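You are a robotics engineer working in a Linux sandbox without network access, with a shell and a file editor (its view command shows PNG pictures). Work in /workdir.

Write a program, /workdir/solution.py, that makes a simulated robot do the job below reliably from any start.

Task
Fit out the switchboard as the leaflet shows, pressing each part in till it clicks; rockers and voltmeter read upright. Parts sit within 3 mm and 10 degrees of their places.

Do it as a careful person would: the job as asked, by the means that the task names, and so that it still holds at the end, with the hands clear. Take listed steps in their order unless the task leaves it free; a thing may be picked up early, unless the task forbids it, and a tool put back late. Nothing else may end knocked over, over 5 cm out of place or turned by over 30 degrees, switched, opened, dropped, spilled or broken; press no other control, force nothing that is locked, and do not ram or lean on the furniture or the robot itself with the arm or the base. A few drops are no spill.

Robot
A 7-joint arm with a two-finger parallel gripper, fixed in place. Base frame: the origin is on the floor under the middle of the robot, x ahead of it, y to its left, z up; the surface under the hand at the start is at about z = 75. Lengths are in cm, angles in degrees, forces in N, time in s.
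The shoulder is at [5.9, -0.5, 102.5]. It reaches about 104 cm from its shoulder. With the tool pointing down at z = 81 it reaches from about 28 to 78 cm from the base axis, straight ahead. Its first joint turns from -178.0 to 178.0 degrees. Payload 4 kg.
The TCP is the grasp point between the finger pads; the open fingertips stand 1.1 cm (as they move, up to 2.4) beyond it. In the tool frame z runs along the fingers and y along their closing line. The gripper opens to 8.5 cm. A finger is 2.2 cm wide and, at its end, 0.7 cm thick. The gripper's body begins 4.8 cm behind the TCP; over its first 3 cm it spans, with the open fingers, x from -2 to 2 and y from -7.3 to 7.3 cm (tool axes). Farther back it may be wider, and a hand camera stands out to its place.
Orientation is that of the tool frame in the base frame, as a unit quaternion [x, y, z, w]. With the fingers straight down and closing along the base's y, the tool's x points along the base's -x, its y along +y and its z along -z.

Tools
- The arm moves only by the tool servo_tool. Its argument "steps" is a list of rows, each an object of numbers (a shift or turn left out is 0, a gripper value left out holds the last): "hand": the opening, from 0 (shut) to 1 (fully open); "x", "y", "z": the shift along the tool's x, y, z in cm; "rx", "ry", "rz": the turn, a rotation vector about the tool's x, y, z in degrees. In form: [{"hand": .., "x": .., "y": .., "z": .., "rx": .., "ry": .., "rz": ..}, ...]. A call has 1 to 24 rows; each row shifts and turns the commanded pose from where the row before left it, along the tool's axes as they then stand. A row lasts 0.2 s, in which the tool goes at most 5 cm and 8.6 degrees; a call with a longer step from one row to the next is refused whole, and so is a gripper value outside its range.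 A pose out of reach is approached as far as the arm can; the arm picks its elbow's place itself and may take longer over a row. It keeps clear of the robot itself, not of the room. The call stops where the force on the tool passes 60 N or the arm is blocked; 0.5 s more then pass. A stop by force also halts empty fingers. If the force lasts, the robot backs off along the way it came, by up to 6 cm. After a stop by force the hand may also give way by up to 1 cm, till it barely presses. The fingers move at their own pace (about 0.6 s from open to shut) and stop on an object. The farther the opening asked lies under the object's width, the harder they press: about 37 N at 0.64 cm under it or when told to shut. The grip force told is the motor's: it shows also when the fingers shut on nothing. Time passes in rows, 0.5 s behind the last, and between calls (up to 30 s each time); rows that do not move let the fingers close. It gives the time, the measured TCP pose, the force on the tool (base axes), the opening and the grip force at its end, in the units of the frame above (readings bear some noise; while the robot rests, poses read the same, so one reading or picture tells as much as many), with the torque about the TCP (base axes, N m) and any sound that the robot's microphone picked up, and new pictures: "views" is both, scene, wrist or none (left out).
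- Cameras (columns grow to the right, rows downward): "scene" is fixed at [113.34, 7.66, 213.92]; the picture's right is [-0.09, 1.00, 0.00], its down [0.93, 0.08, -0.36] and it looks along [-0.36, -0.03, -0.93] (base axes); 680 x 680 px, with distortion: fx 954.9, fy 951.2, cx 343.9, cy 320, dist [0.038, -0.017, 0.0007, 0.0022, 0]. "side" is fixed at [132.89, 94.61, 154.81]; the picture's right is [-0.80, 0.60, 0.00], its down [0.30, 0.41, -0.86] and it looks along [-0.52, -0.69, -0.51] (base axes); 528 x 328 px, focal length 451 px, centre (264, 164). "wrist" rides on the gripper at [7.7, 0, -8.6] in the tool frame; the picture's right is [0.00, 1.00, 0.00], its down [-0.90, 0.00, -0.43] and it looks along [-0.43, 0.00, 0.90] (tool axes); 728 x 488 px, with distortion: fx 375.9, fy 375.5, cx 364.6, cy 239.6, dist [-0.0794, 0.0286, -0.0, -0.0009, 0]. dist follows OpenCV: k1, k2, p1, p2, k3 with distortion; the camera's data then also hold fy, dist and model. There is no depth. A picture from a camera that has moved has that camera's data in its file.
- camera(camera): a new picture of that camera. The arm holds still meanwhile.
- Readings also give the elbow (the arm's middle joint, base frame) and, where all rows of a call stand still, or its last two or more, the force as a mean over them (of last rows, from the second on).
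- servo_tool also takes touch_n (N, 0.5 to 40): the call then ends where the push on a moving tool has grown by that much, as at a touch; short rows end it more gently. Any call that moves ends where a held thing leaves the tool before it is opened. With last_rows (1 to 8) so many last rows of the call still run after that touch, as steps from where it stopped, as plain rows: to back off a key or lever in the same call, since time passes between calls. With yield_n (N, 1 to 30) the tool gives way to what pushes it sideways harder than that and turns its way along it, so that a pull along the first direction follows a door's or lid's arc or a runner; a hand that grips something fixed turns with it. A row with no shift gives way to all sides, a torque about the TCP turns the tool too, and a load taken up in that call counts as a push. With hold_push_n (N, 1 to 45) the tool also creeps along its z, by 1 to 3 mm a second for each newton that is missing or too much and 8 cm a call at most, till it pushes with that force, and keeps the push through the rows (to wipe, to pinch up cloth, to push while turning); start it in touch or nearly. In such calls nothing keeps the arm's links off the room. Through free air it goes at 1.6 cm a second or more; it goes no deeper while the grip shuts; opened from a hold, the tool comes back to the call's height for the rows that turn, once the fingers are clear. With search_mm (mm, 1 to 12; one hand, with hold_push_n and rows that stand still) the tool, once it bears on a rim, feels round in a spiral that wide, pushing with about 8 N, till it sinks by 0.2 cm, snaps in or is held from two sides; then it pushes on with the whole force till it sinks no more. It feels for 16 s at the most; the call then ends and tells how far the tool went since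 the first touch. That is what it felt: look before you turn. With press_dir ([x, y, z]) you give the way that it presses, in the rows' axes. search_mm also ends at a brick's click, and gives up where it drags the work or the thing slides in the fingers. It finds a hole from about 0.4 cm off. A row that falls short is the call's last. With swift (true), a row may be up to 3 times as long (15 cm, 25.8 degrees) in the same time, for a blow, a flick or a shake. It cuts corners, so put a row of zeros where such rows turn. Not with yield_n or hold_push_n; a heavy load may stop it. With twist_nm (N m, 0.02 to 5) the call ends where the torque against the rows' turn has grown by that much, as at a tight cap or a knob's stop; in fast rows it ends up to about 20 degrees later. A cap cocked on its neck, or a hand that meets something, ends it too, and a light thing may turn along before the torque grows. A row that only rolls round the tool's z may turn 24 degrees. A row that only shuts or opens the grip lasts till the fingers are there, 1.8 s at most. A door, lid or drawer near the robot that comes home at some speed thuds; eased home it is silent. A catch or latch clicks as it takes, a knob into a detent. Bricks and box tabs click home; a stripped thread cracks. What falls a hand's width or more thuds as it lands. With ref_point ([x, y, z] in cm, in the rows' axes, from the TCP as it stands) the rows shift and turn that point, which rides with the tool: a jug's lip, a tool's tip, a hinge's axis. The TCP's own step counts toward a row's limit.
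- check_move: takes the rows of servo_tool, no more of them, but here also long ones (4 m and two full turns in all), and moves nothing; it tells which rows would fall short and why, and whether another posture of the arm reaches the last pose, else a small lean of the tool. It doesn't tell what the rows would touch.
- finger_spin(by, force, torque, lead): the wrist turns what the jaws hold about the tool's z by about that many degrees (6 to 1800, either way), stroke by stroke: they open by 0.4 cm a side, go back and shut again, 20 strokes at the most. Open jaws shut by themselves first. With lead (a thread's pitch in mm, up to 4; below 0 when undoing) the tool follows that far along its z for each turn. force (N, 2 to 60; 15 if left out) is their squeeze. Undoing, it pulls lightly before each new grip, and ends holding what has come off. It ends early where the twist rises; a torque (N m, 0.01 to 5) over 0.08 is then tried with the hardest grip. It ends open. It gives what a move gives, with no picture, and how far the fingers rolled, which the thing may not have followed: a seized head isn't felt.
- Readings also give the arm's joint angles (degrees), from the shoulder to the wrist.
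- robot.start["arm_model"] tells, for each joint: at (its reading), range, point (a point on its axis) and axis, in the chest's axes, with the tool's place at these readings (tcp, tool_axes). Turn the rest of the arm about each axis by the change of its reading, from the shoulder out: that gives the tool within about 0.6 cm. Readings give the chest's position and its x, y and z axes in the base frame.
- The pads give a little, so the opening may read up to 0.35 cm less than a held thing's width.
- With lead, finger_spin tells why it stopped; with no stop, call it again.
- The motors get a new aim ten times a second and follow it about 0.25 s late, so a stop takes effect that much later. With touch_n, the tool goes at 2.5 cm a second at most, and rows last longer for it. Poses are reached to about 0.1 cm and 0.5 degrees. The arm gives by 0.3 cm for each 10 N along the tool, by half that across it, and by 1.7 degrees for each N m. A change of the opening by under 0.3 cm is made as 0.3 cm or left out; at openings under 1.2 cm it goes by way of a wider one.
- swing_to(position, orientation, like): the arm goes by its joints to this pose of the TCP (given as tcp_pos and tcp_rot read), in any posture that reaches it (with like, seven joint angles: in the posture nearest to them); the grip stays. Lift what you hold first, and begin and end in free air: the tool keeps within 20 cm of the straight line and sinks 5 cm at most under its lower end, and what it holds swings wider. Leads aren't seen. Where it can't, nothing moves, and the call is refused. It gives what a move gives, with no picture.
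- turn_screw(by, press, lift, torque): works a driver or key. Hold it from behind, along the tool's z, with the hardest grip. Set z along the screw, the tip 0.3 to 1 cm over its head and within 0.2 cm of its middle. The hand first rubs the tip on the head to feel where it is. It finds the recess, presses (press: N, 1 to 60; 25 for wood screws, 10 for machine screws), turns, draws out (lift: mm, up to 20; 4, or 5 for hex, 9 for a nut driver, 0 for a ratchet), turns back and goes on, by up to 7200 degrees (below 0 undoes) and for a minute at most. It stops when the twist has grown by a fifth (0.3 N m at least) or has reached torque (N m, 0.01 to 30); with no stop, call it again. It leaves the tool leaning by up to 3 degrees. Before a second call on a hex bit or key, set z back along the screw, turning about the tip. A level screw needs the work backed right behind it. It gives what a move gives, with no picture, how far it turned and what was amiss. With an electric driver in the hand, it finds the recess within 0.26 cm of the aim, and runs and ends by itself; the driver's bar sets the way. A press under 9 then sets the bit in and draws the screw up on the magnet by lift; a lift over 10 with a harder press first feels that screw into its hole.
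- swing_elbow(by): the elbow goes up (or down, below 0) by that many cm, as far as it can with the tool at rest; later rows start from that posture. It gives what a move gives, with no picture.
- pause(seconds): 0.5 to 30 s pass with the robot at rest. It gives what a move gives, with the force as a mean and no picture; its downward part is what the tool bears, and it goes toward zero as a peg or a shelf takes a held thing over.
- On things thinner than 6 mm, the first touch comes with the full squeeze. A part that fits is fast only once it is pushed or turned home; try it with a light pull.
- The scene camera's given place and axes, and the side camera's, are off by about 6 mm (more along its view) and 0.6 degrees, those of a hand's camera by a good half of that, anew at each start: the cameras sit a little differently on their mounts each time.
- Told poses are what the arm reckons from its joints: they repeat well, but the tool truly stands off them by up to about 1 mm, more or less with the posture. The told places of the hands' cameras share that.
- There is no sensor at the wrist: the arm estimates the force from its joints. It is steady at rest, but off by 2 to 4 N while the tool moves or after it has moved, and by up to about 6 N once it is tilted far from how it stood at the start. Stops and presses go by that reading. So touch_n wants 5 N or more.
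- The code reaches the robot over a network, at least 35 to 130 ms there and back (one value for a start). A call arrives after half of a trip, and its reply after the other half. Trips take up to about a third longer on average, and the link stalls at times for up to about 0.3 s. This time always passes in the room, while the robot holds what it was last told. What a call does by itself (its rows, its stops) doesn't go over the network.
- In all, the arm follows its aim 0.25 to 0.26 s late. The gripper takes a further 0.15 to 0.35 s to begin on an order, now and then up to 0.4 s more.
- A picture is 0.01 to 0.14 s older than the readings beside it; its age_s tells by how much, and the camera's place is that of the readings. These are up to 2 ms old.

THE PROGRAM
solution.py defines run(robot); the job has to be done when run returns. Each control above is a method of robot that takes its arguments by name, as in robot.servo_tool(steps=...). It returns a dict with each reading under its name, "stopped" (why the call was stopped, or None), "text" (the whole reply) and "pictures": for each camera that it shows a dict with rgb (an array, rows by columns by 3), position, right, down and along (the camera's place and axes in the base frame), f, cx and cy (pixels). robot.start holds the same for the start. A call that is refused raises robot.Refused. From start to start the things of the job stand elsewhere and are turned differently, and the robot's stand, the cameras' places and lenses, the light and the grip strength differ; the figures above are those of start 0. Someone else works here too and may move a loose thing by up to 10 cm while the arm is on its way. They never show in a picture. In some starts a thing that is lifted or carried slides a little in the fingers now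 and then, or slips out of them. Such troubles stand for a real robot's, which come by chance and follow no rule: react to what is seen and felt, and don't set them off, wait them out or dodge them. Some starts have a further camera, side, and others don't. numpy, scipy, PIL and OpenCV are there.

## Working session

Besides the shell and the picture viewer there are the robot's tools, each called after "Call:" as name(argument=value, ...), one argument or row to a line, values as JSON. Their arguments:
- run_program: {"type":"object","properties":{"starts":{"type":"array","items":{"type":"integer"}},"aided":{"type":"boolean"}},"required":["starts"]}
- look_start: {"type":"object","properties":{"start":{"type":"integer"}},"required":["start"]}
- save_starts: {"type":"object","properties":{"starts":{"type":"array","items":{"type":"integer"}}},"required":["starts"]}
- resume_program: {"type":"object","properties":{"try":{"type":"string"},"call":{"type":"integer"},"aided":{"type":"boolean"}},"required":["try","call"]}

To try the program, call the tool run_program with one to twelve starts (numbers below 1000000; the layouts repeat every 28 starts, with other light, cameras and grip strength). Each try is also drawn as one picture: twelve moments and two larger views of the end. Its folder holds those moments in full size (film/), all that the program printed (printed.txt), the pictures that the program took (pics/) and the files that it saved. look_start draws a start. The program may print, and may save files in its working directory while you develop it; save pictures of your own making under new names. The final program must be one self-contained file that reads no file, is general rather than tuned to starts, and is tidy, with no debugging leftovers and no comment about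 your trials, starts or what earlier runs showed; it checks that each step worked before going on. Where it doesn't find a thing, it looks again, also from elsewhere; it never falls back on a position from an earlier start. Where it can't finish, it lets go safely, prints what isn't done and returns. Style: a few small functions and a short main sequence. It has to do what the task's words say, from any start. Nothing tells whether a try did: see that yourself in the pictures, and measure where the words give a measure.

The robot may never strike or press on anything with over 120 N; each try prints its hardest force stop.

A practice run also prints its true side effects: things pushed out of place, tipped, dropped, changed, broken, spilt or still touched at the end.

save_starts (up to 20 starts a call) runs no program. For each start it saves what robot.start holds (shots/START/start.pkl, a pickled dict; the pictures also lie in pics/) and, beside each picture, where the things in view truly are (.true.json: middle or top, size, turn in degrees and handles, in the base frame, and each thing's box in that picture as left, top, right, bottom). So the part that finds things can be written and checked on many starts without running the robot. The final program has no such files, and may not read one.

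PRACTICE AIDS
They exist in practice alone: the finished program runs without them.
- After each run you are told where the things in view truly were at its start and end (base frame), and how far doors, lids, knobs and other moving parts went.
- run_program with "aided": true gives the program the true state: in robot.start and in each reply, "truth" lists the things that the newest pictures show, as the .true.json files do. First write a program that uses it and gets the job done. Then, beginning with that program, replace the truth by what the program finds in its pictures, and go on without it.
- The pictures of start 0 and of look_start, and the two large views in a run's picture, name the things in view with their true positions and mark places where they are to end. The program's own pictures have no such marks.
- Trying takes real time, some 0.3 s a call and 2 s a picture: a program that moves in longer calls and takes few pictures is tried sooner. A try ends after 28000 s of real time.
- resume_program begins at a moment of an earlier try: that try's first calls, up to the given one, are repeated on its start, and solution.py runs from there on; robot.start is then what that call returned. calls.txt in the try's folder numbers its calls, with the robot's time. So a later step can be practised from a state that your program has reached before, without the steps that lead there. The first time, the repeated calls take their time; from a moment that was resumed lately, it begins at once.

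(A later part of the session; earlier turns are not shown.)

Call:
run_program(
  starts=[84,85,86,88,90,91,92,94,95],
  aided=true,
)

```text
start 84: the program ran to its end; ended at 1295 s after 840 calls; force stops 0; side effects: none; picture: runs/023_start84/film.png
truly, at the start (base frame, cm): switchboard case middle [63.0, 2.5, 77.3], turned -7.0 degrees; round voltmeter middle [61.1, -27.0, 77.4], turned -101.0 degrees; black power outlet middle [59.6, -34.7, 77.4], turned -148.0 degrees; red outlet cap middle [69.7, -18.0, 76.8], turned -98.0 degrees; green rocker middle [52.4, -24.8, 77.1], turned -107.0 degrees; white rocker middle [50.9, -30.2, 77.1], turned 79.0 degrees; blue rocker middle [51.7, -13.9, 76.8], turned 110.0 degrees; red rocker middle [61.9, -19.2, 77.1], turned -153.0 degrees; yellow rocker middle [47.4, -35.1, 77.1], turned 88.0 degrees; orange breaker middle [57.3, 34.8, 77.5], turned 90.0 degrees; orange breaker middle [57.3, 26.0, 77.5], turned 90.0 degrees; red breaker middle [57.3, 21.6, 77.5], turned 90.0 degrees; red breaker middle [57.3, 39.2, 77.5], turned 90.0 degrees; blue breaker middle [57.3, 30.4, 77.5], turned 90.0 degrees; clear breaker cover middle [48.8, 30.4, 77.3], turned 90.0 degrees; switchboard leaflet middle [32.3, -1.3, 88.3], turned 92.0 degrees
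truly, at the end (base frame, cm): switchboard case middle [63.0, 2.5, 77.3], turned -7.0 degrees; round voltmeter middle [58.9, 9.8, 78.8], turned -5.0 degrees; black power outlet middle [68.8, 8.6, 78.8], turned -104.0 degrees; red outlet cap middle [68.8, 8.6, 80.4], turned 27.0 degrees; green rocker middle [54.3, 3.9, 78.9], turned -7.0 degrees; white rocker middle [58.7, 3.4, 78.9], turned -7.0 degrees; blue rocker middle [63.0, 2.9, 78.9], turned -7.0 degrees; red rocker middle [67.4, 2.3, 78.9], turned -7.0 degrees; yellow rocker middle [71.8, 1.8, 78.9], turned -7.0 degrees; orange breaker middle [65.9, 24.1, 76.2], turned 58.0 degrees; orange breaker middle [53.5, -2.8, 79.2], turned -7.0 degrees; red breaker middle [62.2, -3.9, 79.2], turned -7.0 degrees; red breaker middle [66.6, -4.4, 79.2], turned -7.0 degrees; blue breaker middle [71.0, -5.0, 79.2], turned -7.0 degrees; clear breaker cover middle [62.2, -3.9, 80.4], turned -7.0 degrees; rocker board middle [59.3, -27.8, 75.4], turned 86.0 degrees
cap: it did not click
orange breaker: the grip is 0.0 cm wide
orange breaker: the grip is 0.0 cm wide
orange breaker: the grip is 0.0 cm wide
orange breaker: the grip is 0.0 cm wide
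FAILED orange breaker
Not fitted: orange breaker
t 1294.7 pics 184

start 85: the program ran to its end; ended at 1276 s after 826 calls; force stops 0; side effects: none; picture: runs/023_start85/film.png
truly, at the start (base frame, cm): switchboard case middle [59.0, -12.6, 77.3], turned 170.0 degrees; round voltmeter middle [45.7, -49.8, 77.4], turned 90.0 degrees; black power outlet middle [59.2, -37.1, 77.4], turned -5.0 degrees; red outlet cap middle [52.2, -40.6, 76.8], turned -143.0 degrees; green rocker middle [49.7, -29.8, 77.1], turned 67.0 degrees; white rocker middle [56.2, -46.4, 77.1], turned 176.0 degrees; blue rocker middle [60.8, -49.1, 77.1], turned -11.0 degrees; red rocker middle [72.8, -32.0, 76.6], turned 0.0 degrees; yellow rocker middle [63.4, -29.6, 77.1], turned -108.0 degrees; orange breaker middle [58.5, 20.4, 77.5], turned 90.0 degrees; orange breaker middle [58.5, 11.6, 77.5], turned 90.0 degrees; red breaker middle [58.5, 7.2, 77.5], turned 90.0 degrees; red breaker middle [58.5, 24.8, 77.5], turned 90.0 degrees; blue breaker middle [58.5, 16.0, 77.5], turned 90.0 degrees; clear breaker cover middle [46.2, 22.6, 77.3], turned -75.0 degrees; breaker board middle [58.5, 16.0, 76.2], turned 90.0 degrees
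truly, at the end (base frame, cm): switchboard case middle [59.0, -12.6, 77.3], turned 169.0 degrees; round voltmeter middle [62.7, -20.2, 78.8], turned 171.0 degrees; black power outlet middle [52.9, -18.4, 78.8], turned 11.0 degrees; red outlet cap middle [52.9, -18.4, 80.4], turned -85.0 degrees; green rocker middle [67.6, -14.6, 78.9], turned 169.0 degrees; white rocker middle [63.3, -13.8, 78.9], turned 170.0 degrees; blue rocker middle [58.9, -13.0, 78.9], turned 170.0 degrees; red rocker middle [54.6, -12.2, 78.9], turned 170.0 degrees; yellow rocker middle [50.3, -11.4, 78.9], turned 170.0 degrees; orange breaker middle [68.8, -7.9, 79.2], turned 169.0 degrees; orange breaker middle [64.5, -7.1, 79.2], turned 170.0 degrees; red breaker middle [60.2, -6.3, 79.2], turned 170.0 degrees; red breaker middle [55.9, -5.5, 79.2], turned 170.0 degrees; blue breaker middle [51.5, -4.7, 79.2], turned 169.0 degrees; clear breaker cover middle [60.2, -6.3, 80.4], turned 169.0 degrees; breaker board middle [58.4, 15.8, 76.2], turned 90.0 degrees
All parts are fitted.
t 1276.2 pics 172

start 86: the program ran to its end; ended at 1582 s after 1011 calls; force stops 0; side effects: none; picture: runs/023_start86/film.png
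truly, at the start (base frame, cm): switchboard case middle [50.7, -53.1, 77.3], turned 45.0 degrees; round voltmeter middle [16.4, -68.3, 77.4], turned -172.0 degrees; black power outlet middle [30.7, -70.0, 77.4], turned 55.0 degrees; red outlet cap middle [40.2, -71.2, 76.8], turned 138.0 degrees; green rocker middle [25.2, -60.4, 77.1], turned 46.0 degrees; white rocker middle [21.8, -75.8, 77.1], turned 116.0 degrees; blue rocker middle [19.7, -62.3, 77.1], turned -123.0 degrees; red rocker middle [34.3, -62.3, 77.1], turned 1.0 degrees; yellow rocker middle [28.5, -51.0, 76.6], turned 74.0 degrees; orange breaker middle [69.7, -26.4, 77.5], turned 46.0 degrees; orange breaker middle [63.6, -32.7, 77.5], turned 46.0 degrees; red breaker middle [60.5, -35.8, 77.5], turned 46.0 degrees; red breaker middle [72.8, -23.2, 77.5], turned 46.0 degrees; blue breaker middle [66.6, -29.5, 77.5], turned 46.0 degrees; clear breaker cover middle [61.0, -17.3, 77.3], turned -102.0 degrees; switchboard leaflet middle [25.8, -32.0, 88.3], turned 45.0 degrees
truly, at the end (base frame, cm): switchboard case middle [50.7, -53.1, 77.3], turned 45.0 degrees; round voltmeter middle [42.4, -51.8, 78.8], turned 46.0 degrees; black power outlet middle [49.4, -44.7, 78.8], turned 91.0 degrees; red outlet cap middle [49.4, -44.7, 80.4], turned 163.0 degrees; green rocker middle [17.8, -55.2, 76.2], turned 83.0 degrees; white rocker middle [47.4, -55.9, 78.9], turned 45.0 degrees; blue rocker middle [50.5, -52.8, 78.9], turned 45.0 degrees; red rocker middle [53.6, -49.7, 78.9], turned 45.0 degrees; yellow rocker middle [56.6, -46.5, 78.9], turned 46.0 degrees; orange breaker middle [71.5, -10.5, 75.3], turned -45.0 degrees; orange breaker middle [49.1, -63.8, 79.2], turned 45.0 degrees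; red breaker middle [31.6, -62.4, 76.2], turned 29.0 degrees; red breaker middle [55.3, -57.6, 79.2], turned 45.0 degrees; blue breaker middle [61.5, -51.3, 79.2], turned 45.0 degrees; clear breaker cover middle [55.3, -57.6, 80.4], turned 45.0 degrees; rocker board middle [28.6, -69.7, 75.4], turned 46.0 degrees
truly, parts that move: plug tester hood turns from 0 (shut) to 100 (open) degrees: -0 at the start, -0 to -0 on the way, -0 at the end
green rocker: it was not found
green rocker: it was not found
green rocker: it was not found
green rocker: it was not found
green rocker: it was not found
green rocker: it was not found
FAILED green rocker
orange breaker: the grip is 0.0 cm wide
orange breaker: the grip is 0.0 cm wide
FAILED orange breaker
red breaker: the grip is 0.0 cm wide
red breaker: the grip is 0.0 cm wide
red breaker: the grip is 0.0 cm wide
red breaker: the grip is 0.0 cm wide
red breaker: it could not be set down there
red breaker: it could not be set down there
FAILED red breaker
Not fitted: green rocker, orange breaker, red breaker
t 1582.1 pics 265

start 88: the program ran to its end; ended at 1114 s after 680 calls; force stops 0; side effects: none; picture: runs/023_start88/film.png
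truly, at the start (base frame, cm): switchboard case middle [61.0, -2.5, 77.3], turned 90.0 degrees; round voltmeter middle [58.0, -31.0, 77.4], turned 90.0 degrees; black power outlet middle [63.5, -21.4, 77.4], turned 89.0 degrees; red outlet cap middle [69.9, -19.2, 76.8], turned -150.0 degrees; green rocker middle [50.0, -24.0, 77.5], turned 90.0 degrees; white rocker middle [58.8, -25.4, 77.1], turned -5.0 degrees; blue rocker middle [69.6, -25.3, 77.1], turned 72.0 degrees; red rocker middle [47.2, -15.0, 76.2], turned 163.0 degrees; yellow rocker middle [59.6, -37.7, 77.1], turned 133.0 degrees; orange breaker middle [58.1, 29.2, 77.5], turned 90.0 degrees; orange breaker middle [58.2, 20.4, 77.5], turned 90.0 degrees; red breaker middle [58.2, 16.0, 77.5], turned 90.0 degrees; red breaker middle [58.1, 33.6, 77.5], turned 90.0 degrees; blue breaker middle [58.2, 24.8, 77.5], turned 90.0 degrees; clear breaker cover middle [52.2, 24.7, 77.3], turned 95.0 degrees; rocker board middle [58.5, -31.0, 75.4], turned 90.0 degrees
truly, at the end (base frame, cm): switchboard case middle [60.9, -2.6, 77.3], turned 89.0 degrees; round voltmeter middle [54.1, -7.5, 78.8], turned 86.0 degrees; black power outlet middle [54.2, 2.5, 78.8], turned -152.0 degrees; red outlet cap middle [54.2, 2.5, 80.4], turned 155.0 degrees; green rocker middle [60.4, -11.4, 78.9], turned 89.0 degrees; white rocker middle [60.5, -7.0, 78.9], turned 89.0 degrees; blue rocker middle [60.5, -2.6, 78.9], turned 89.0 degrees; red rocker middle [60.5, 1.8, 78.9], turned 89.0 degrees; yellow rocker middle [60.6, 6.2, 78.9], turned 89.0 degrees; orange breaker middle [67.3, -7.1, 79.2], turned 90.0 degrees; orange breaker middle [67.2, -11.5, 79.2], turned 89.0 degrees; red breaker middle [67.3, -2.7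, 79.2], turned 90.0 degrees; red breaker middle [67.3, 1.7, 79.2], turned 90.0 degrees; blue breaker middle [67.4, 6.1, 79.2], turned 90.0 degrees; clear breaker cover middle [67.3, -2.7, 80.4], turned -91.0 degrees; breaker board middle [58.2, 24.8, 76.2], turned 90.0 degrees
orange breaker: it did not click
orange breaker: the grip is 0.0 cm wide
orange breaker: it has moved
All parts are fitted.
t 1114.4 pics 150

start 90: the program ran to its end; ended at 1258 s after 770 calls; force stops 0; side effects: none; picture: runs/023_start90/film.png
truly, at the start (base frame, cm): switchboard case middle [61.8, 8.3, 77.3], turned 87.0 degrees; round voltmeter middle [56.7, -7.3, 76.7], turned 52.0 degrees; black power outlet middle [63.6, -6.9, 76.7], turned -157.0 degrees; red outlet cap middle [65.8, -14.7, 76.8], turned 9.0 degrees; green rocker middle [51.1, -7.7, 76.6], turned 86.0 degrees; white rocker middle [58.9, -26.4, 77.1], turned 108.0 degrees; blue rocker middle [52.0, -20.7, 77.1], turned 167.0 degrees; red rocker middle [44.5, -17.7, 76.6], turned -180.0 degrees; yellow rocker middle [52.1, -30.6, 77.1], turned -55.0 degrees; orange breaker middle [58.5, 40.4, 77.5], turned 90.0 degrees; orange breaker middle [58.5, 31.6, 77.5], turned 90.0 degrees; red breaker middle [58.5, 27.2, 77.5], turned 90.0 degrees; red breaker middle [58.5, 44.8, 77.5], turned 90.0 degrees; blue breaker middle [58.5, 36.0, 77.5], turned 90.0 degrees; clear breaker cover middle [46.0, 38.4, 77.1], turned 89.0 degrees; switchboard leaflet middle [32.4, 12.2, 88.3], turned 93.0 degrees
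truly, at the end (base frame, cm): switchboard case middle [61.9, 8.3, 77.3], turned 87.0 degrees; round voltmeter middle [54.8, 3.7, 78.8], turned 91.0 degrees; black power outlet middle [55.3, 13.7, 78.8], turned 40.0 degrees; red outlet cap middle [55.3, 13.7, 80.4], turned 39.0 degrees; green rocker middle [61.0, -0.4, 78.9], turned 87.0 degrees; white rocker middle [61.2, 4.0, 78.9], turned 88.0 degrees; blue rocker middle [61.5, 8.4, 78.9], turned 87.0 degrees; red rocker middle [61.7, 12.8, 78.9], turned 87.0 degrees; yellow rocker middle [61.9, 17.2, 78.9], turned 87.0 degrees; orange breaker middle [68.0, 3.7, 79.2], turned 87.0 degrees; orange breaker middle [67.8, -0.7, 79.2], turned 87.0 degrees; red breaker middle [68.2, 8.0, 79.2], turned 87.0 degrees; red breaker middle [68.5, 12.4, 79.2], turned 87.0 degrees; blue breaker middle [68.7, 16.8, 79.2], turned 87.0 degrees; clear breaker cover middle [68.2, 8.0, 80.4], turned 87.0 degrees; breaker board middle [58.5, 36.0, 76.2], turned 90.0 degrees
voltmeter: it has moved
voltmeter: it has moved
voltmeter: there is no way to take it
green rocker: the fingers met something
green rocker: the fingers met something
orange breaker: it did not click
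orange breaker: it did not click
All parts are fitted.
t 1257.7 pics 172

start 91: the program ran to its end; ended at 1420 s after 897 calls; force stops 0; side effects: none; picture: runs/023_start91/film.png
truly, at the start (base frame, cm): switchboard case middle [63.0, -7.7, 77.3], turned 88.0 degrees; round voltmeter middle [66.4, -24.7, 77.4], turned -156.0 degrees; black power outlet middle [49.0, -40.5, 77.4], turned -27.0 degrees; red outlet cap middle [72.4, -24.9, 76.8], turned 133.0 degrees; green rocker middle [48.6, -26.0, 77.1], turned 5.0 degrees; white rocker middle [55.5, -42.1, 77.1], turned 43.0 degrees; blue rocker middle [51.2, -35.1, 77.5], turned 88.0 degrees; red rocker middle [59.7, -25.5, 77.1], turned -146.0 degrees; yellow rocker middle [57.8, -33.5, 77.1], turned 5.0 degrees; orange breaker middle [58.1, 23.3, 77.5], turned 90.0 degrees; orange breaker middle [58.1, 14.5, 77.5], turned 90.0 degrees; red breaker middle [58.1, 10.1, 77.5], turned 90.0 degrees; red breaker middle [58.1, 27.7, 77.5], turned 90.0 degrees; blue breaker middle [58.1, 18.9, 77.5], turned 90.0 degrees; clear breaker cover middle [49.9, 26.5, 77.3], turned 75.0 degrees; switchboard leaflet middle [31.9, -8.7, 88.3], turned 88.0 degrees
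truly, at the end (base frame, cm): switchboard case middle [63.0, -7.7, 77.3], turned 88.0 degrees; round voltmeter middle [56.0, -12.5, 78.8], turned 91.0 degrees; black power outlet middle [56.4, -2.5, 78.8], turned 23.0 degrees; red outlet cap middle [56.4, -2.5, 80.4], turned 165.0 degrees; green rocker middle [62.3, -16.5, 78.9], turned 88.0 degrees; white rocker middle [62.4, -12.1, 78.9], turned 88.0 degrees; blue rocker middle [62.6, -7.7, 78.9], turned 88.0 degrees; red rocker middle [62.7, -3.3, 78.9], turned 88.0 degrees; yellow rocker middle [62.9, 1.1, 78.9], turned 88.0 degrees; orange breaker middle [59.0, -0.8, 79.3], turned 176.0 degrees; orange breaker middle [69.1, -16.7, 79.2], turned 88.0 degrees; red breaker middle [69.5, -3.6, 79.2], turned 88.0 degrees; red breaker middle [69.4, -7.9, 79.2], turned 88.0 degrees; blue breaker middle [69.7, 0.8, 79.2], turned 88.0 degrees; clear breaker cover middle [69.4, -7.9, 80.4], turned -92.0 degrees; breaker board middle [58.1, 18.9, 76.2], turned 90.0 degrees
orange breaker: the grip is 0.0 cm wide
orange breaker: it has moved
orange breaker: the grip is 0.0 cm wide
orange breaker: there is no way to take it
orange breaker: there is no way to take it
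orange breaker: there is no way to take it
FAILED orange breaker
Not fitted: orange breaker
t 1419.6 pics 207

start 92: the program ran to its end; ended at 976 s after 601 calls; force stops 0; side effects: none; picture: runs/023_start92/film.png
truly, at the start (base frame, cm): switchboard case middle [63.0, 3.4, 77.3], turned -180.0 degrees; round voltmeter middle [58.5, -25.1, 77.4], turned -68.0 degrees; black power outlet middle [70.4, -21.4, 77.4], turned 88.0 degrees; red outlet cap middle [51.8, -26.0, 76.8], turned -156.0 degrees; green rocker middle [46.1, -17.8, 77.1], turned 131.0 degrees; white rocker middle [56.2, -34.0, 77.5], turned 86.0 degrees; blue rocker middle [45.5, -10.6, 76.2], turned 162.0 degrees; red rocker middle [64.6, -15.8, 77.1], turned 14.0 degrees; yellow rocker middle [56.3, -17.1, 77.1], turned 13.0 degrees; orange breaker middle [57.3, 35.5, 77.5], turned 88.0 degrees; orange breaker middle [57.0, 26.8, 77.5], turned 88.0 degrees; red breaker middle [56.9, 22.4, 77.5], turned 88.0 degrees; red breaker middle [57.4, 39.9, 77.5], turned 88.0 degrees; blue breaker middle [57.1, 31.1, 77.5], turned 88.0 degrees; clear breaker cover middle [45.0, 39.1, 77.3], turned -118.0 degrees; switchboard leaflet middle [31.5, 2.5, 88.3], turned 90.0 degrees
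truly, at the end (base frame, cm): switchboard case middle [63.0, 3.4, 77.3], turned -180.0 degrees; round voltmeter middle [68.0, -3.4, 78.8], turned 179.0 degrees; black power outlet middle [58.0, -3.4, 78.8], turned 105.0 degrees; red outlet cap middle [58.0, -3.4, 80.4], turned -177.0 degrees; green rocker middle [71.8, 3.1, 78.9], turned -180.0 degrees; white rocker middle [67.4, 3.0, 78.9], turned -179.0 degrees; blue rocker middle [63.0, 3.0, 78.9], turned -180.0 degrees; red rocker middle [58.6, 3.0, 78.9], turned -180.0 degrees; yellow rocker middle [54.2, 2.9, 78.9], turned -179.0 degrees; orange breaker middle [67.3, 9.8, 79.2], turned -180.0 degrees; orange breaker middle [71.7, 9.9, 79.2], turned -180.0 degrees; red breaker middle [62.9, 9.8, 79.2], turned -180.0 degrees; red breaker middle [58.5, 9.8, 79.2], turned -180.0 degrees; blue breaker middle [54.1, 9.7, 79.2], turned -180.0 degrees; clear breaker cover middle [62.9, 9.8, 80.4], turned -179.0 degrees; breaker board middle [57.1, 31.0, 76.2], turned 88.0 degrees
All parts are fitted.
t 976.4 pics 119

start 94: the program ran to its end; ended at 1155 s after 756 calls; force stops 0; side effects: none; picture: runs/023_start94/film.png
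truly, at the start (base frame, cm): switchboard case middle [58.3, -12.1, 77.3], turned 90.0 degrees; round voltmeter middle [70.8, -30.6, 77.4], turned 136.0 degrees; black power outlet middle [45.9, -40.3, 77.4], turned -125.0 degrees; red outlet cap middle [58.5, -35.3, 76.8], turned -47.0 degrees; green rocker middle [48.0, -33.7, 77.1], turned 128.0 degrees; white rocker middle [51.2, -47.3, 77.1], turned -137.0 degrees; blue rocker middle [43.7, -49.8, 76.5], turned 179.0 degrees; red rocker middle [49.7, -27.5, 76.5], turned 90.0 degrees; yellow rocker middle [58.1, -43.0, 77.1], turned -64.0 degrees; orange breaker middle [57.6, 20.4, 77.5], turned 88.0 degrees; orange breaker middle [57.3, 11.6, 77.5], turned 88.0 degrees; red breaker middle [57.2, 7.2, 77.5], turned 88.0 degrees; red breaker middle [57.8, 24.8, 77.5], turned 88.0 degrees; blue breaker middle [57.5, 16.0, 77.5], turned 88.0 degrees; clear breaker cover middle [49.0, 16.2, 77.3], turned 88.0 degrees; switchboard leaflet middle [31.7, -11.6, 88.3], turned 89.0 degrees
truly, at the end (base frame, cm): switchboard case middle [58.3, -12.1, 77.3], turned 90.0 degrees; round voltmeter middle [51.6, -17.2, 78.8], turned 90.0 degrees; black power outlet middle [51.5, -7.2, 78.8], turned -93.0 degrees; red outlet cap middle [51.5, -7.2, 80.4], turned -55.0 degrees; green rocker middle [58.0, -20.9, 78.9], turned 90.0 degrees; white rocker middle [58.0, -16.5, 78.9], turned 90.0 degrees; blue rocker middle [57.9, -12.1, 78.9], turned 90.0 degrees; red rocker middle [57.9, -7.7, 78.9], turned 90.0 degrees; yellow rocker middle [57.9, -3.3, 78.9], turned 90.0 degrees; orange breaker middle [64.8, -20.9, 79.2], turned 90.0 degrees; orange breaker middle [64.8, -16.5, 79.4], turned 90.0 degrees; red breaker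 middle [64.7, -7.7, 79.2], turned 91.0 degrees; red breaker middle [64.7, -12.1, 79.2], turned 91.0 degrees; blue breaker middle [64.7, -3.3, 79.2], turned 90.0 degrees; clear breaker cover middle [64.7, -12.1, 80.4], turned -90.0 degrees; switchboard leaflet middle [31.8, -11.6, 88.3], turned 89.0 degrees
orange breaker: the grip is 0.0 cm wide
orange breaker: it was not found
orange breaker: it was not found
orange breaker: it was not found
orange breaker: the grip is 0.0 cm wide
orange breaker: it was not found
FAILED orange breaker
Not fitted: orange breaker
t 1155.5 pics 218

start 95: the program ran to its end; ended at 1639 s after 1007 calls; force stops 0; side effects: none; picture: runs/023_start95/film.png
truly, at the start (base frame, cm): switchboard case middle [62.4, -6.6, 77.3], turned 89.0 degrees; round voltmeter middle [59.5, -34.5, 77.4], turned -128.0 degrees; black power outlet middle [67.2, -29.7, 77.4], turned 97.0 degrees; red outlet cap middle [61.5, -23.1, 76.4], turned 93.0 degrees; green rocker middle [45.7, -22.9, 76.8], turned 131.0 degrees; white rocker middle [69.2, -24.6, 77.1], turned -69.0 degrees; blue rocker middle [46.6, -38.0, 77.1], turned -27.0 degrees; red rocker middle [57.9, -29.0, 77.5], turned 91.0 degrees; yellow rocker middle [54.1, -45.1, 77.1], turned -86.0 degrees; orange breaker middle [57.4, 25.3, 77.5], turned 90.0 degrees; orange breaker middle [57.3, 16.5, 77.5], turned 90.0 degrees; red breaker middle [57.3, 12.1, 77.5], turned 90.0 degrees; red breaker middle [57.4, 29.7, 77.5], turned 90.0 degrees; blue breaker middle [57.3, 20.9, 77.5], turned 90.0 degrees; clear breaker cover middle [49.7, 22.5, 77.3], turned -80.0 degrees; rocker board middle [58.5, -36.0, 75.4], turned 91.0 degrees
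truly, at the end (base frame, cm): switchboard case middle [62.4, -6.6, 77.3], turned 89.0 degrees; round voltmeter middle [55.5, -11.5, 78.8], turned 89.0 degrees; black power outlet middle [55.6, -1.5, 78.8], turned 161.0 degrees; red outlet cap middle [55.6, -1.5, 80.4], turned -169.0 degrees; green rocker middle [61.9, -15.4, 78.9], turned 89.0 degrees; white rocker middle [61.9, -11.0, 78.9], turned 89.0 degrees; blue rocker middle [62.0, -6.6, 78.9], turned 89.0 degrees; red rocker middle [62.0, -2.2, 78.9], turned 89.0 degrees; yellow rocker middle [62.1, 2.2, 78.9], turned 90.0 degrees; orange breaker middle [68.7, -15.5, 79.2], turned 89.0 degrees; orange breaker middle [68.7, -11.1, 79.4], turned -91.0 degrees; red breaker middle [68.8, -2.3, 79.2], turned 89.0 degrees; red breaker middle [68.8, -6.7, 79.2], turned 89.0 degrees; blue breaker middle [65.2, 7.3, 75.3], turned 37.0 degrees; clear breaker cover middle [68.8, -6.7, 80.4], turned 89.0 degrees; breaker board middle [57.0, 20.8, 76.2], turned 90.0 degrees
orange breaker: it was not found
orange breaker: it was not found
orange breaker: the grip is 0.0 cm wide
orange breaker: it was not found
orange breaker: the grip is 0.0 cm wide
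orange breaker: it was not found
FAILED orange breaker
blue breaker: there is no way to take it
blue breaker: there is no way to take it
blue breaker: there is no way to take it
blue breaker: there is no way to take it
blue breaker: there is no way to take it
blue breaker: there is no way to take it
FAILED blue breaker
Not fitted: orange breaker, blue breaker
t 1639.3 pics 270
```

```bash
cd /workdir; cat > dev/tr.sh <<'E'
#!/bin/sh
# tr.sh RUN PATTERN [maxlines] : non-motion trace lines from the first INJECTED/SETBACK that matches
awk -v p="$2" '($2=="INJECTED"||$2=="SETBACK") && $0~p {on=1} on && ($2!~/^#/ || /heard|went/) {print substr($0,1,210)} on && $2=="FAILED" {exit}' /workdir/runs/$1/trace.txt | head -${3:-40}
E
chmod +x dev/tr.sh; dev/tr.sh 023_start84 "orange" 60
```

```text
 644.7 INJECTED orange breaker
 645.9 SETBACK orange breaker <run_path>.Setback: it slipped out
 654.3 update 96 orange breaker size 22 cpu 1.3 NOT SEEN [ 2.27 -7.91  1.66] tilt 0/0 yaw 50/90
 660.0 update 97 orange breaker size 44 cpu 1.4 NOT SEEN ?
 660.0 update 98 orange breaker size 44 cpu 2.5 NOT SEEN ?
 673.3 update 99 orange breaker size 44 cpu 1.4 seen [-0.12  0.03  0.06] tilt 0/0 yaw 90/90
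 679.0 update 100 orange breaker size 22 cpu 1.4 seen [-0.1   0.    0.06] tilt 0/0 yaw 90/90
 679.0 PLAN 101 orange breaker seat Y w2.0+1.5 tilt 0>0 readable True tip [-0.    0.    0.85] pick [57.2  26.   80.63] place [53.36 -2.76 82.28] cpu 0.2
 683.8 hover 102 sup 0.76 [-0.1   0.    0.06] tilt 0/0 yaw 90/90
 683.8 refit 103 [-0.08 -0.    0.06] tilt 0/0 yaw 90/90
 692.4 carried 104 sup 0.28 case 0.71 [-0.1   0.01  0.16] tilt 0/0 yaw -7/-7
 697.8    #450 servo_tool n=5 {'hold_push_n': 26} p=[53.45 -2.8  82.49] F=[-8.3 -0.1 25.8] gap=2.0 el=136 j3=16 j7=8 heard: snap 
 714.1 update 105 orange breaker size 44 cpu 0.6 seen [ 0.23 -0.24  0.89] tilt 41/90 yaw 52/83
 718.3 update 106 orange breaker size 22 cpu 0.6 seen [-0.09 -0.03  0.05] tilt 90/90 yaw -22/83
 718.3 PLAN 107 orange breaker ROUGH Z w3.6+1.5 tilt 0>0 readable False tip [ 0.    0.35 -0.03] pick [69.6  14.58 77.67] place [63.58 25.92 78.57] cpu 2.1
 725.6 hover 108 sup 0.66 [-0.09 -0.03  0.05] tilt 90/90 yaw -22/83
 725.6 refit 109 [-0.06 -0.06  0.05] tilt 90/90 yaw -40/83
 733.9 INJECTED orange breaker
 735.0 SETBACK orange breaker <run_path>.Setback: it slipped out
 742.6 update 110 orange breaker size 22 cpu 1.8 seen [-0.13 -0.04  0.05] tilt 90/90 yaw -93/52
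 747.3 update 111 orange breaker size 22 cpu 2.0 seen [-0.12 -0.06  0.05] tilt 90/90 yaw 95/52
 747.3 PLAN 112 orange breaker ROUGH Z w3.6+1.5 tilt 0>0 readable False tip [-0.   -0.55  0.38] pick [60.95 25.68 78.56] place [64.08 25.48 78.56] cpu 3.4
 758.2 hover 113 sup 0.72 [-0.12 -0.06  0.05] tilt 90/90 yaw 95/52
 758.2 refit 114 [-0.13 -0.05  0.05] tilt 90/90 yaw 83/52
 762.5 SETBACK orange breaker <run_path>.Setback: the grip is 0.0 cm wide
 770.8 update 115 orange breaker size 22 cpu 1.4 seen [-0.08 -0.02  0.05] tilt 90/90 yaw 46/95
 770.8 PLAN 116 orange breaker ROUGH Z w3.3+1.5 tilt 0>0 readable False tip [-0.   -0.5   0.21] pick [60.92 27.16 78.6 ] place [64.  25.5 78.6] cpu 2.8
 778.7 hover 117 sup 0.78 [-0.08 -0.02  0.05] tilt 90/90 yaw 46/95
 778.7 refit 118 [-0.09 -0.01  0.05] tilt 90/90 yaw 11/95
 785.7 INJECTED orange breaker
 787.0 SETBACK orange breaker <run_path>.Setback: it slipped out
 795.0 update 119 orange breaker size 22 cpu 1.3 seen [-0.07 -0.02  0.05] tilt 90/90 yaw 8/80
 795.0 PLAN 120 orange breaker ROUGH Y w2.0+1.5 tilt 0>0 readable False tip [-0.   -0.    0.21] pick [62.73 26.88 78.68] place [63.5  25.5  78.68] cpu 3.3
 803.0 hover 121 sup 0.81 [-0.07 -0.02  0.05] tilt 90/90 yaw 8/80
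 803.0 refit 122 [-0.05 -0.06  0.05] tilt 90/90 yaw 175/80
 806.2 SETBACK orange breaker <run_path>.Setback: the grip is 0.0 cm wide
 814.1 update 123 orange breaker size 22 cpu 2.1 seen [-0.08  0.03  0.05] tilt 90/90 yaw 65/86
 814.1 PLAN 124 orange breaker ROUGH Y w2.0+1.5 tilt 0>0 readable False tip [-0.    0.    0.21] pick [64.32 26.73 78.68] place [63.5  25.5  78.68] cpu 3.5
 823.2 hover 125 sup 0.74 [-0.08  0.03  0.05] tilt 90/90 yaw 65/86
 823.2 refit 126 [-0.05  0.    0.05] tilt 90/90 yaw 41/86
 828.7 carried 127 sup 0.59 case 0.00 [-0.1  -0.03 -0.02] tilt 90/90 yaw 60/-6
 838.0 update 128 orange breaker size 22 cpu 1.5 seen [-0.07 -0.02  0.05] tilt 90/90 yaw -93/82
 838.0 PLAN 129 orange breaker ROUGH Y w2.0+1.5 tilt 0>0 readable False tip [ 0.   -0.    0.21] pick [63.43 25.58 78.68] place [63.5  25.5  78.68] cpu 3.0
 845.8 hover 130 sup 0.77 [-0.07 -0.02  0.05] tilt 90/90 yaw -93/82
 845.8 refit 131 [-0.04 -0.04  0.05] tilt 90/90 yaw -134/82
 851.6 carried 132 sup 0.60 case 0.00 [-0.07  0.02 -0.01] tilt 90/90 yaw -7/24
 861.1 update 133 orange breaker size 22 cpu 1.2 seen [-0.12 -0.08  0.05] tilt 90/90 yaw -94/82
 861.1 PLAN 134 orange breaker ROUGH Y w2.0+1.5 tilt 0>0 readable False tip [ 0.   -0.    0.21] pick [63.48 25.52 78.68] place [63.5  25.5  78.68] cpu 2.0
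 867.5 hover 135 sup 0.83 [-0.12 -0.08  0.05] tilt 90/90 yaw -94/82
 867.5 refit 136 [-0.12 -0.09  0.05] tilt 90/90 yaw -63/82
 872.9 carried 137 sup 0.64 case 0.00 [-0.06 -0.09 -0.05] tilt 90/90 yaw 127/11
 882.1 update 138 orange breaker size 22 cpu 1.1 seen [-0.06 -0.04  0.05] tilt 90/90 yaw -93/82
 882.1 PLAN 139 orange breaker ROUGH Y w2.0+1.5 tilt 0>0 readable False tip [0.   0.   0.21] pick [63.44 25.56 78.68] place [63.5  25.5  78.68] cpu 3.3
 890.1 hover 140 sup 0.84 [-0.06 -0.04  0.05] tilt 90/90 yaw -93/82
 890.1 refit 141 [-0.05 -0.06  0.05] tilt 90/90 yaw -13/82
 895.5 carried 142 sup 0.41 case 0.00 [ 0.    0.08 -0.04] tilt 90/90 yaw -34/-88
 904.7 update 143 orange breaker size 22 cpu 1.1 seen [-0.07 -0.05  0.05] tilt 90/90 yaw -93/82
 904.7 PLAN 144 orange breaker ROUGH Y w2.0+1.5 tilt 0>0 readable False tip [0.   0.   0.21] pick [63.43 25.45 78.68] place [63.5  25.5  78.68] cpu 3.1
 912.9 hover 145 sup 0.79 [-0.07 -0.05  0.05] tilt 90/90 yaw -93/82
 912.9 refit 146 [-0.06 -0.06  0.05] tilt 90/90 yaw -73/82
```

```bash
cd /workdir; dev/tr.sh 023_start86 "orange" 200 | grep -v -E 'hover|heard: snap' | cut -c1-190 | head -60; echo; dev/tr.sh 023_start86 "red breaker" 200 | grep -v -E 'hover' | cut -c1-190 | head -60
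```

```text
 839.0 INJECTED orange breaker
 840.2 SETBACK orange breaker <run_path>.Setback: it slipped out
 847.9 update 162 orange breaker size 22 cpu 1.3 seen [-0.03  0.14  0.06] tilt 0/0 yaw 46/46
 855.0 update 163 orange breaker size 22 cpu 0.9 seen [-0.14  0.03  0.06] tilt 0/0 yaw 46/46
 855.0 PLAN 164 orange breaker seat X w0.7+1.5 tilt 15>15 readable True tip [ 0.   -0.08  0.86] pick [ 63.06 -32.28  80.57] place [ 48.59 -63.43  82.22] cpu 0.1
 860.9 refit 166 [-0.15  0.04  0.06] tilt 0/0 yaw 46/46
 868.2 carried 167 sup 0.09 case 0.91 [-0.1   0.07 -0.02] tilt 0/1 yaw 45/45
 890.7 update 168 orange breaker size 44 cpu 0.4 NOT SEEN ?
 890.7 update 169 orange breaker size 44 cpu 1.2 seen [-0.5  -0.5   0.17] tilt 76/90 yaw 178/117
 896.2 update 170 orange breaker size 22 cpu 0.1 seen [-0.53 -0.47  0.05] tilt 90/90 yaw 100/117
 896.2 PLAN 171 orange breaker ROUGH Z w3.3+1.5 tilt 15>15 readable False tip [0.28 0.5  0.21] pick [ 58.5  -52.29  81.9 ] place [ 67.41 -38.45  78.8 ] cpu 1.0
 900.3 refit 173 [-0.49 -0.46  0.05] tilt 90/90 yaw 34/117
 907.9 INJECTED orange breaker
 909.2 SETBACK orange breaker <run_path>.Setback: it slipped out
 917.4 update 174 orange breaker size 22 cpu 1.6 seen [-0.11 -0.02  0.05] tilt 90/90 yaw 84/172
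 917.4 PLAN 175 orange breaker ROUGH Y w2.0+1.5 tilt 0>0 readable False tip [-0.   -0.    0.46] pick [ 66.93 -35.87  78.68] place [ 71.68 -10.68  77.78] cpu 3.8
 929.0 refit 177 [-0.1  -0.02  0.05] tilt 90/90 yaw 79/172
 936.1 carried 178 sup 0.55 case 0.00 [ 0.04 -0.06  0.05] tilt 90/90 yaw -112/-116
 948.8 update 179 orange breaker size 22 cpu 1.0 seen [-0.01 -0.05  0.05] tilt 90/90 yaw 131/-45
 948.8 PLAN 180 orange breaker ROUGH Y w2.0+1.5 tilt 0>0 readable False tip [-0.    0.    0.21] pick [ 71.49 -10.45  77.78] place [ 71.5  -10.5   77.78] cpu 4.1
 960.0 refit 182 [-0.02 -0.06  0.05] tilt 90/90 yaw 103/-45
 965.9 carried 183 sup 0.53 case 0.00 [-0.02  0.02 -0.04] tilt 90/90 yaw 158/68
 976.9 update 184 orange breaker size 22 cpu 0.9 seen [-0.01 -0.04  0.05] tilt 90/90 yaw -49/-45
 976.9 PLAN 185 orange breaker ROUGH Y w2.0+1.5 tilt 0>0 readable False tip [ 0.   -0.    0.21] pick [ 71.49 -10.54  77.78] place [ 71.5  -10.5   77.78] cpu 2.5
 986.4 refit 187 [-0.01 -0.05  0.05] tilt 90/90 yaw -54/-45
 992.5 carried 188 sup 0.46 case 0.00 [-0.1   0.11  0.03] tilt 90/90 yaw 22/11
1003.6 update 189 orange breaker size 22 cpu 1.0 seen [-0.05 -0.03  0.05] tilt 90/90 yaw -54/-45
1003.6 PLAN 190 orange breaker ROUGH Y w2.0+1.5 tilt 0>0 readable False tip [ 0.   -0.    0.21] pick [ 71.55 -10.63  77.78] place [ 71.5  -10.5   77.78] cpu 4.3
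1015.1 refit 192 [-0.07 -0.05  0.05] tilt 90/90 yaw -62/-45
1018.7 SETBACK orange breaker <run_path>.Setback: the grip is 0.0 cm wide
1028.5 update 193 orange breaker size 22 cpu 1.0 seen [-0.05 -0.    0.05] tilt 90/90 yaw 130/-44
1028.5 PLAN 194 orange breaker ROUGH Y w2.0+1.5 tilt 0>0 readable False tip [-0.   -0.    0.21] pick [ 70.25 -11.6   77.78] place [ 71.5  -10.5   77.78] cpu 5.4
1038.9 refit 196 [-0.07 -0.02  0.05] tilt 90/90 yaw 101/-44
1044.7 carried 197 sup 0.48 case 0.00 [-0.05  0.02 -0.07] tilt 90/90 yaw -158/-84
1054.3 update 198 orange breaker size 22 cpu 0.7 seen [-0.09  0.05  0.05] tilt 90/90 yaw 151/-45
1054.3 PLAN 199 orange breaker ROUGH Y w2.0+1.5 tilt 0>0 readable False tip [-0.   -0.    0.21] pick [ 71.51 -10.45  77.78] place [ 71.5  -10.5   77.78] cpu 2.7
1061.5 refit 201 [-0.12  0.01  0.05] tilt 90/90 yaw 5/-45
1067.4 carried 202 sup 0.57 case 0.00 [-0.01  0.    0.07] tilt 90/90 yaw 67/-123
1077.7 update 203 orange breaker size 22 cpu 0.7 seen [-0.09 -0.03  0.05] tilt 90/90 yaw 137/-45
1077.7 PLAN 204 orange breaker ROUGH Y w2.0+1.5 tilt 0>0 readable False tip [-0.    0.    0.21] pick [ 71.51 -10.53  77.78] place [ 71.5  -10.5   77.78] cpu 4.4
1086.3 refit 206 [-0.1  -0.05  0.05] tilt 90/90 yaw 138/-45
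1092.3 carried 207 sup 0.59 case 0.00 [-0.05 -0.02 -0.03] tilt 90/90 yaw 68/-137
1102.3 update 208 orange breaker size 22 cpu 0.9 seen [-0.14 -0.05  0.05] tilt 90/90 yaw 170/-45
1102.3 PLAN 209 orange breaker ROUGH Y w2.0+1.5 tilt 0>0 readable False tip [-0.   -0.    0.21] pick [ 71.46 -10.55  77.78] place [ 71.5  -10.5   77.78] cpu 4.1
1111.2 refit 211 [-0.12 -0.03  0.05] tilt 90/90 yaw 73/-45
1117.1 carried 212 sup 0.60 case 0.00 [-0.1   0.04 -0.02] tilt 90/90 yaw 41/-135
1126.8 update 213 orange breaker size 22 cpu 0.9 seen [-0.09 -0.01  0.05] tilt 90/90 yaw 130/-45
1126.8 PLAN 214 orange breaker ROUGH Y w2.0+1.5 tilt 0>0 readable False tip [-0.   -0.    0.21] pick [ 71.51 -10.61  77.78] place [ 71.5  -10.5   77.78] cpu 3.7
1135.1 refit 216 [-0.09 -0.01  0.05] tilt 90/90 yaw 61/-45
1141.0 carried 217 sup 0.61 case 0.00 [-0.03  0.    0.05] tilt 90/90 yaw 130/-126
1150.7 update 218 orange breaker size 22 cpu 0.8 seen [-0.07  0.01  0.05] tilt 90/90 yaw -71/-45
1150.7 PLAN 219 orange breaker ROUGH Y w2.0+1.5 tilt 0>0 readable False tip [0.   0.   0.21] pick [ 71.63 -10.49  77.78] place [ 71.5  -10.5   77.78] cpu 2.4
1157.8 refit 221 [-0.08  0.    0.05] tilt 90/90 yaw -61/-45
1161.8 SETBACK orange breaker <run_path>.Setback: the grip is 0.0 cm wide
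1171.3 update 222 orange breaker size 22 cpu 1.1 seen [-0.06 -0.04  0.05] tilt 90/90 yaw 137/-43
1171.3 PLAN 223 orange breaker ROUGH Y w2.0+1.5 tilt 0>0 readable False tip [-0.   -0.    0.21] pick [ 71.04 -11.14  77.78] place [ 71.5  -10.5   77.78] cpu 2.6
1180.2 refit 225 [-0.06 -0.04  0.05] tilt 90/90 yaw 73/-43
1186.3 carried 226 sup 0.60 case 0.00 [ 0.01 -0.04 -0.04] tilt 90/89 yaw -176/-43
1190.8 FAILED orange breaker

1234.4 INJECTED red breaker
1235.6 SETBACK red breaker <run_path>.Setback: it slipped out
1243.7 update 236 red breaker size 22 cpu 2.2 seen [-0.1  -0.06  0.05] tilt 90/90 yaw -143/-26
1243.7 PLAN 237 red breaker ROUGH Y w3.2+1.5 tilt 15>15 readable False tip [-0.28  0.19  0.74] pick [ 56.31 -54.27  81.91] place [ 67.38 -38.47  78.81] cpu 1.9
1254.2 refit 239 [-0.11 -0.05  0.05] tilt 90/90 yaw -134/-26
1258.2 SETBACK red breaker <run_path>.Setback: the grip is 0.0 cm wide
1266.4 update 240 red breaker size 22 cpu 1.8 seen [-0.11  0.02  0.05] tilt 90/90 yaw 16/97
1266.4 PLAN 241 red breaker ROUGH Y w3.6+1.5 tilt 15>15 readable False tip [ 0.28 -0.35  0.68] pick [ 56.51 -54.56  81.88] place [ 67.42 -38.53  78.78] cpu 1.8
1273.0 refit 243 [-0.11  0.03  0.05] tilt 90/90 yaw 19/97
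1276.9 SETBACK red breaker <run_path>.Setback: the grip is 0.0 cm wide
1285.0 update 244 red breaker size 22 cpu 1.8 seen [-0.07 -0.02  0.05] tilt 90/90 yaw 149/7
1285.0 PLAN 245 red breaker ROUGH Y w3.2+1.5 tilt 15>15 readable False tip [ 0.28 -0.19  0.74] pick [ 56.64 -54.64  81.91] place [ 67.38 -38.47  78.81] cpu 2.1
1293.2 refit 247 [-0.07 -0.02  0.05] tilt 90/90 yaw 15/7
1297.0 SETBACK red breaker <run_path>.Setback: the grip is 0.0 cm wide
1307.8 update 248 red breaker size 22 cpu 2.4 seen [-0.09  0.01  0.05] tilt 90/90 yaw 6/114
1307.8 PLAN 249 red breaker ROUGH Y w2.6+1.5 tilt 15>15 readable False tip [ 0.28 -0.06  0.73] pick [ 56.25 -54.58  81.95] place [ 67.4  -38.42  78.85] cpu 2.5
1319.1 refit 251 [-0.09  0.    0.05] tilt 90/90 yaw 158/114
1322.8 SETBACK red breaker <run_path>.Setback: the grip is 0.0 cm wide
1330.2 update 252 red breaker size 22 cpu 1.9 seen [-0.14 -0.05  0.05] tilt 90/90 yaw -88/134
1330.2 PLAN 253 red breaker mat Y w2.0+1.5 tilt 8>8 readable False tip [0.05 0.   1.16] pick [ 55.12 -55.17  81.71] place [ 30.96 -62.81  78.61] cpu 2.5
1338.2 refit 255 [-0.12 -0.05  0.05] tilt 90/90 yaw -55/134
1345.5 carried 256 sup 0.58 case 0.00 [-0.06  0.01 -0.06] tilt 90/90 yaw -99/56
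1355.3 update 257 red breaker size 22 cpu 0.8 seen [-0.06  0.06  0.05] tilt 90/90 yaw -144/30
1355.3 PLAN 258 red breaker mat Y w2.0+1.5 tilt 30>60 readable False tip [-0.37  0.    0.85] pick [ 29.83 -63.37  78.73] place [ 58.56 -37.65  79.42] cpu 0.1
1360.6 refit 260 [-0.06  0.06  0.05] tilt 90/90 yaw -68/30
1375.0 carried 261 sup 0.29 case 0.00 [ 0.03 -0.04  0.06] tilt 0/1 yaw 46/-135
1391.8    #890 servo_tool n=5 {'hold_push_n': 10, 'search_mm': 4} p=[ 59.53 -36.96  81.06] F=[-7.4 -0.6  9.7] gap=1.99 el=112 j3=-8 j7=124 the tool went since the first touch: [0.88, 0.68, -
1393.4 SETBACK red breaker <run_path>.Setback: it could not be set down there
1402.7 carried 262 sup 0.67 case 0.68 [-0.06 -0.05 -0.01] tilt 90/88 yaw 104/15
1414.9 update 263 red breaker size 22 cpu 0.7 seen [-0.17 -0.    0.05] tilt 90/90 yaw 53/30
1414.9 PLAN 264 red breaker mat Y w2.0+1.5 tilt 30>60 readable False tip [0.37 0.   0.85] pick [ 29.81 -63.31  78.73] place [ 58.56 -37.65  79.42] cpu 0.1
1421.7 refit 266 [-0.18  0.    0.05] tilt 90/90 yaw 135/30
1433.7 carried 267 sup 0.35 case 0.00 [-0.01 -0.    0.1 ] tilt 0/1 yaw -134/-135
1446.3    #920 servo_tool n=5 {'hold_push_n': 10, 'search_mm': 4} p=[ 59.34 -37.06  81.12] F=[-3.   2.   9.2] gap=1.99 el=112 j3=-9 j7=123 the tool went since the first touch: [0.71, 0.54, -
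1447.9 SETBACK red breaker <run_path>.Setback: it could not be set down there
1457.0 carried 268 sup 0.65 case 0.71 [-0.19 -0.   -0.07] tilt 90/90 yaw 11/-35
1461.3 FAILED red breaker
```

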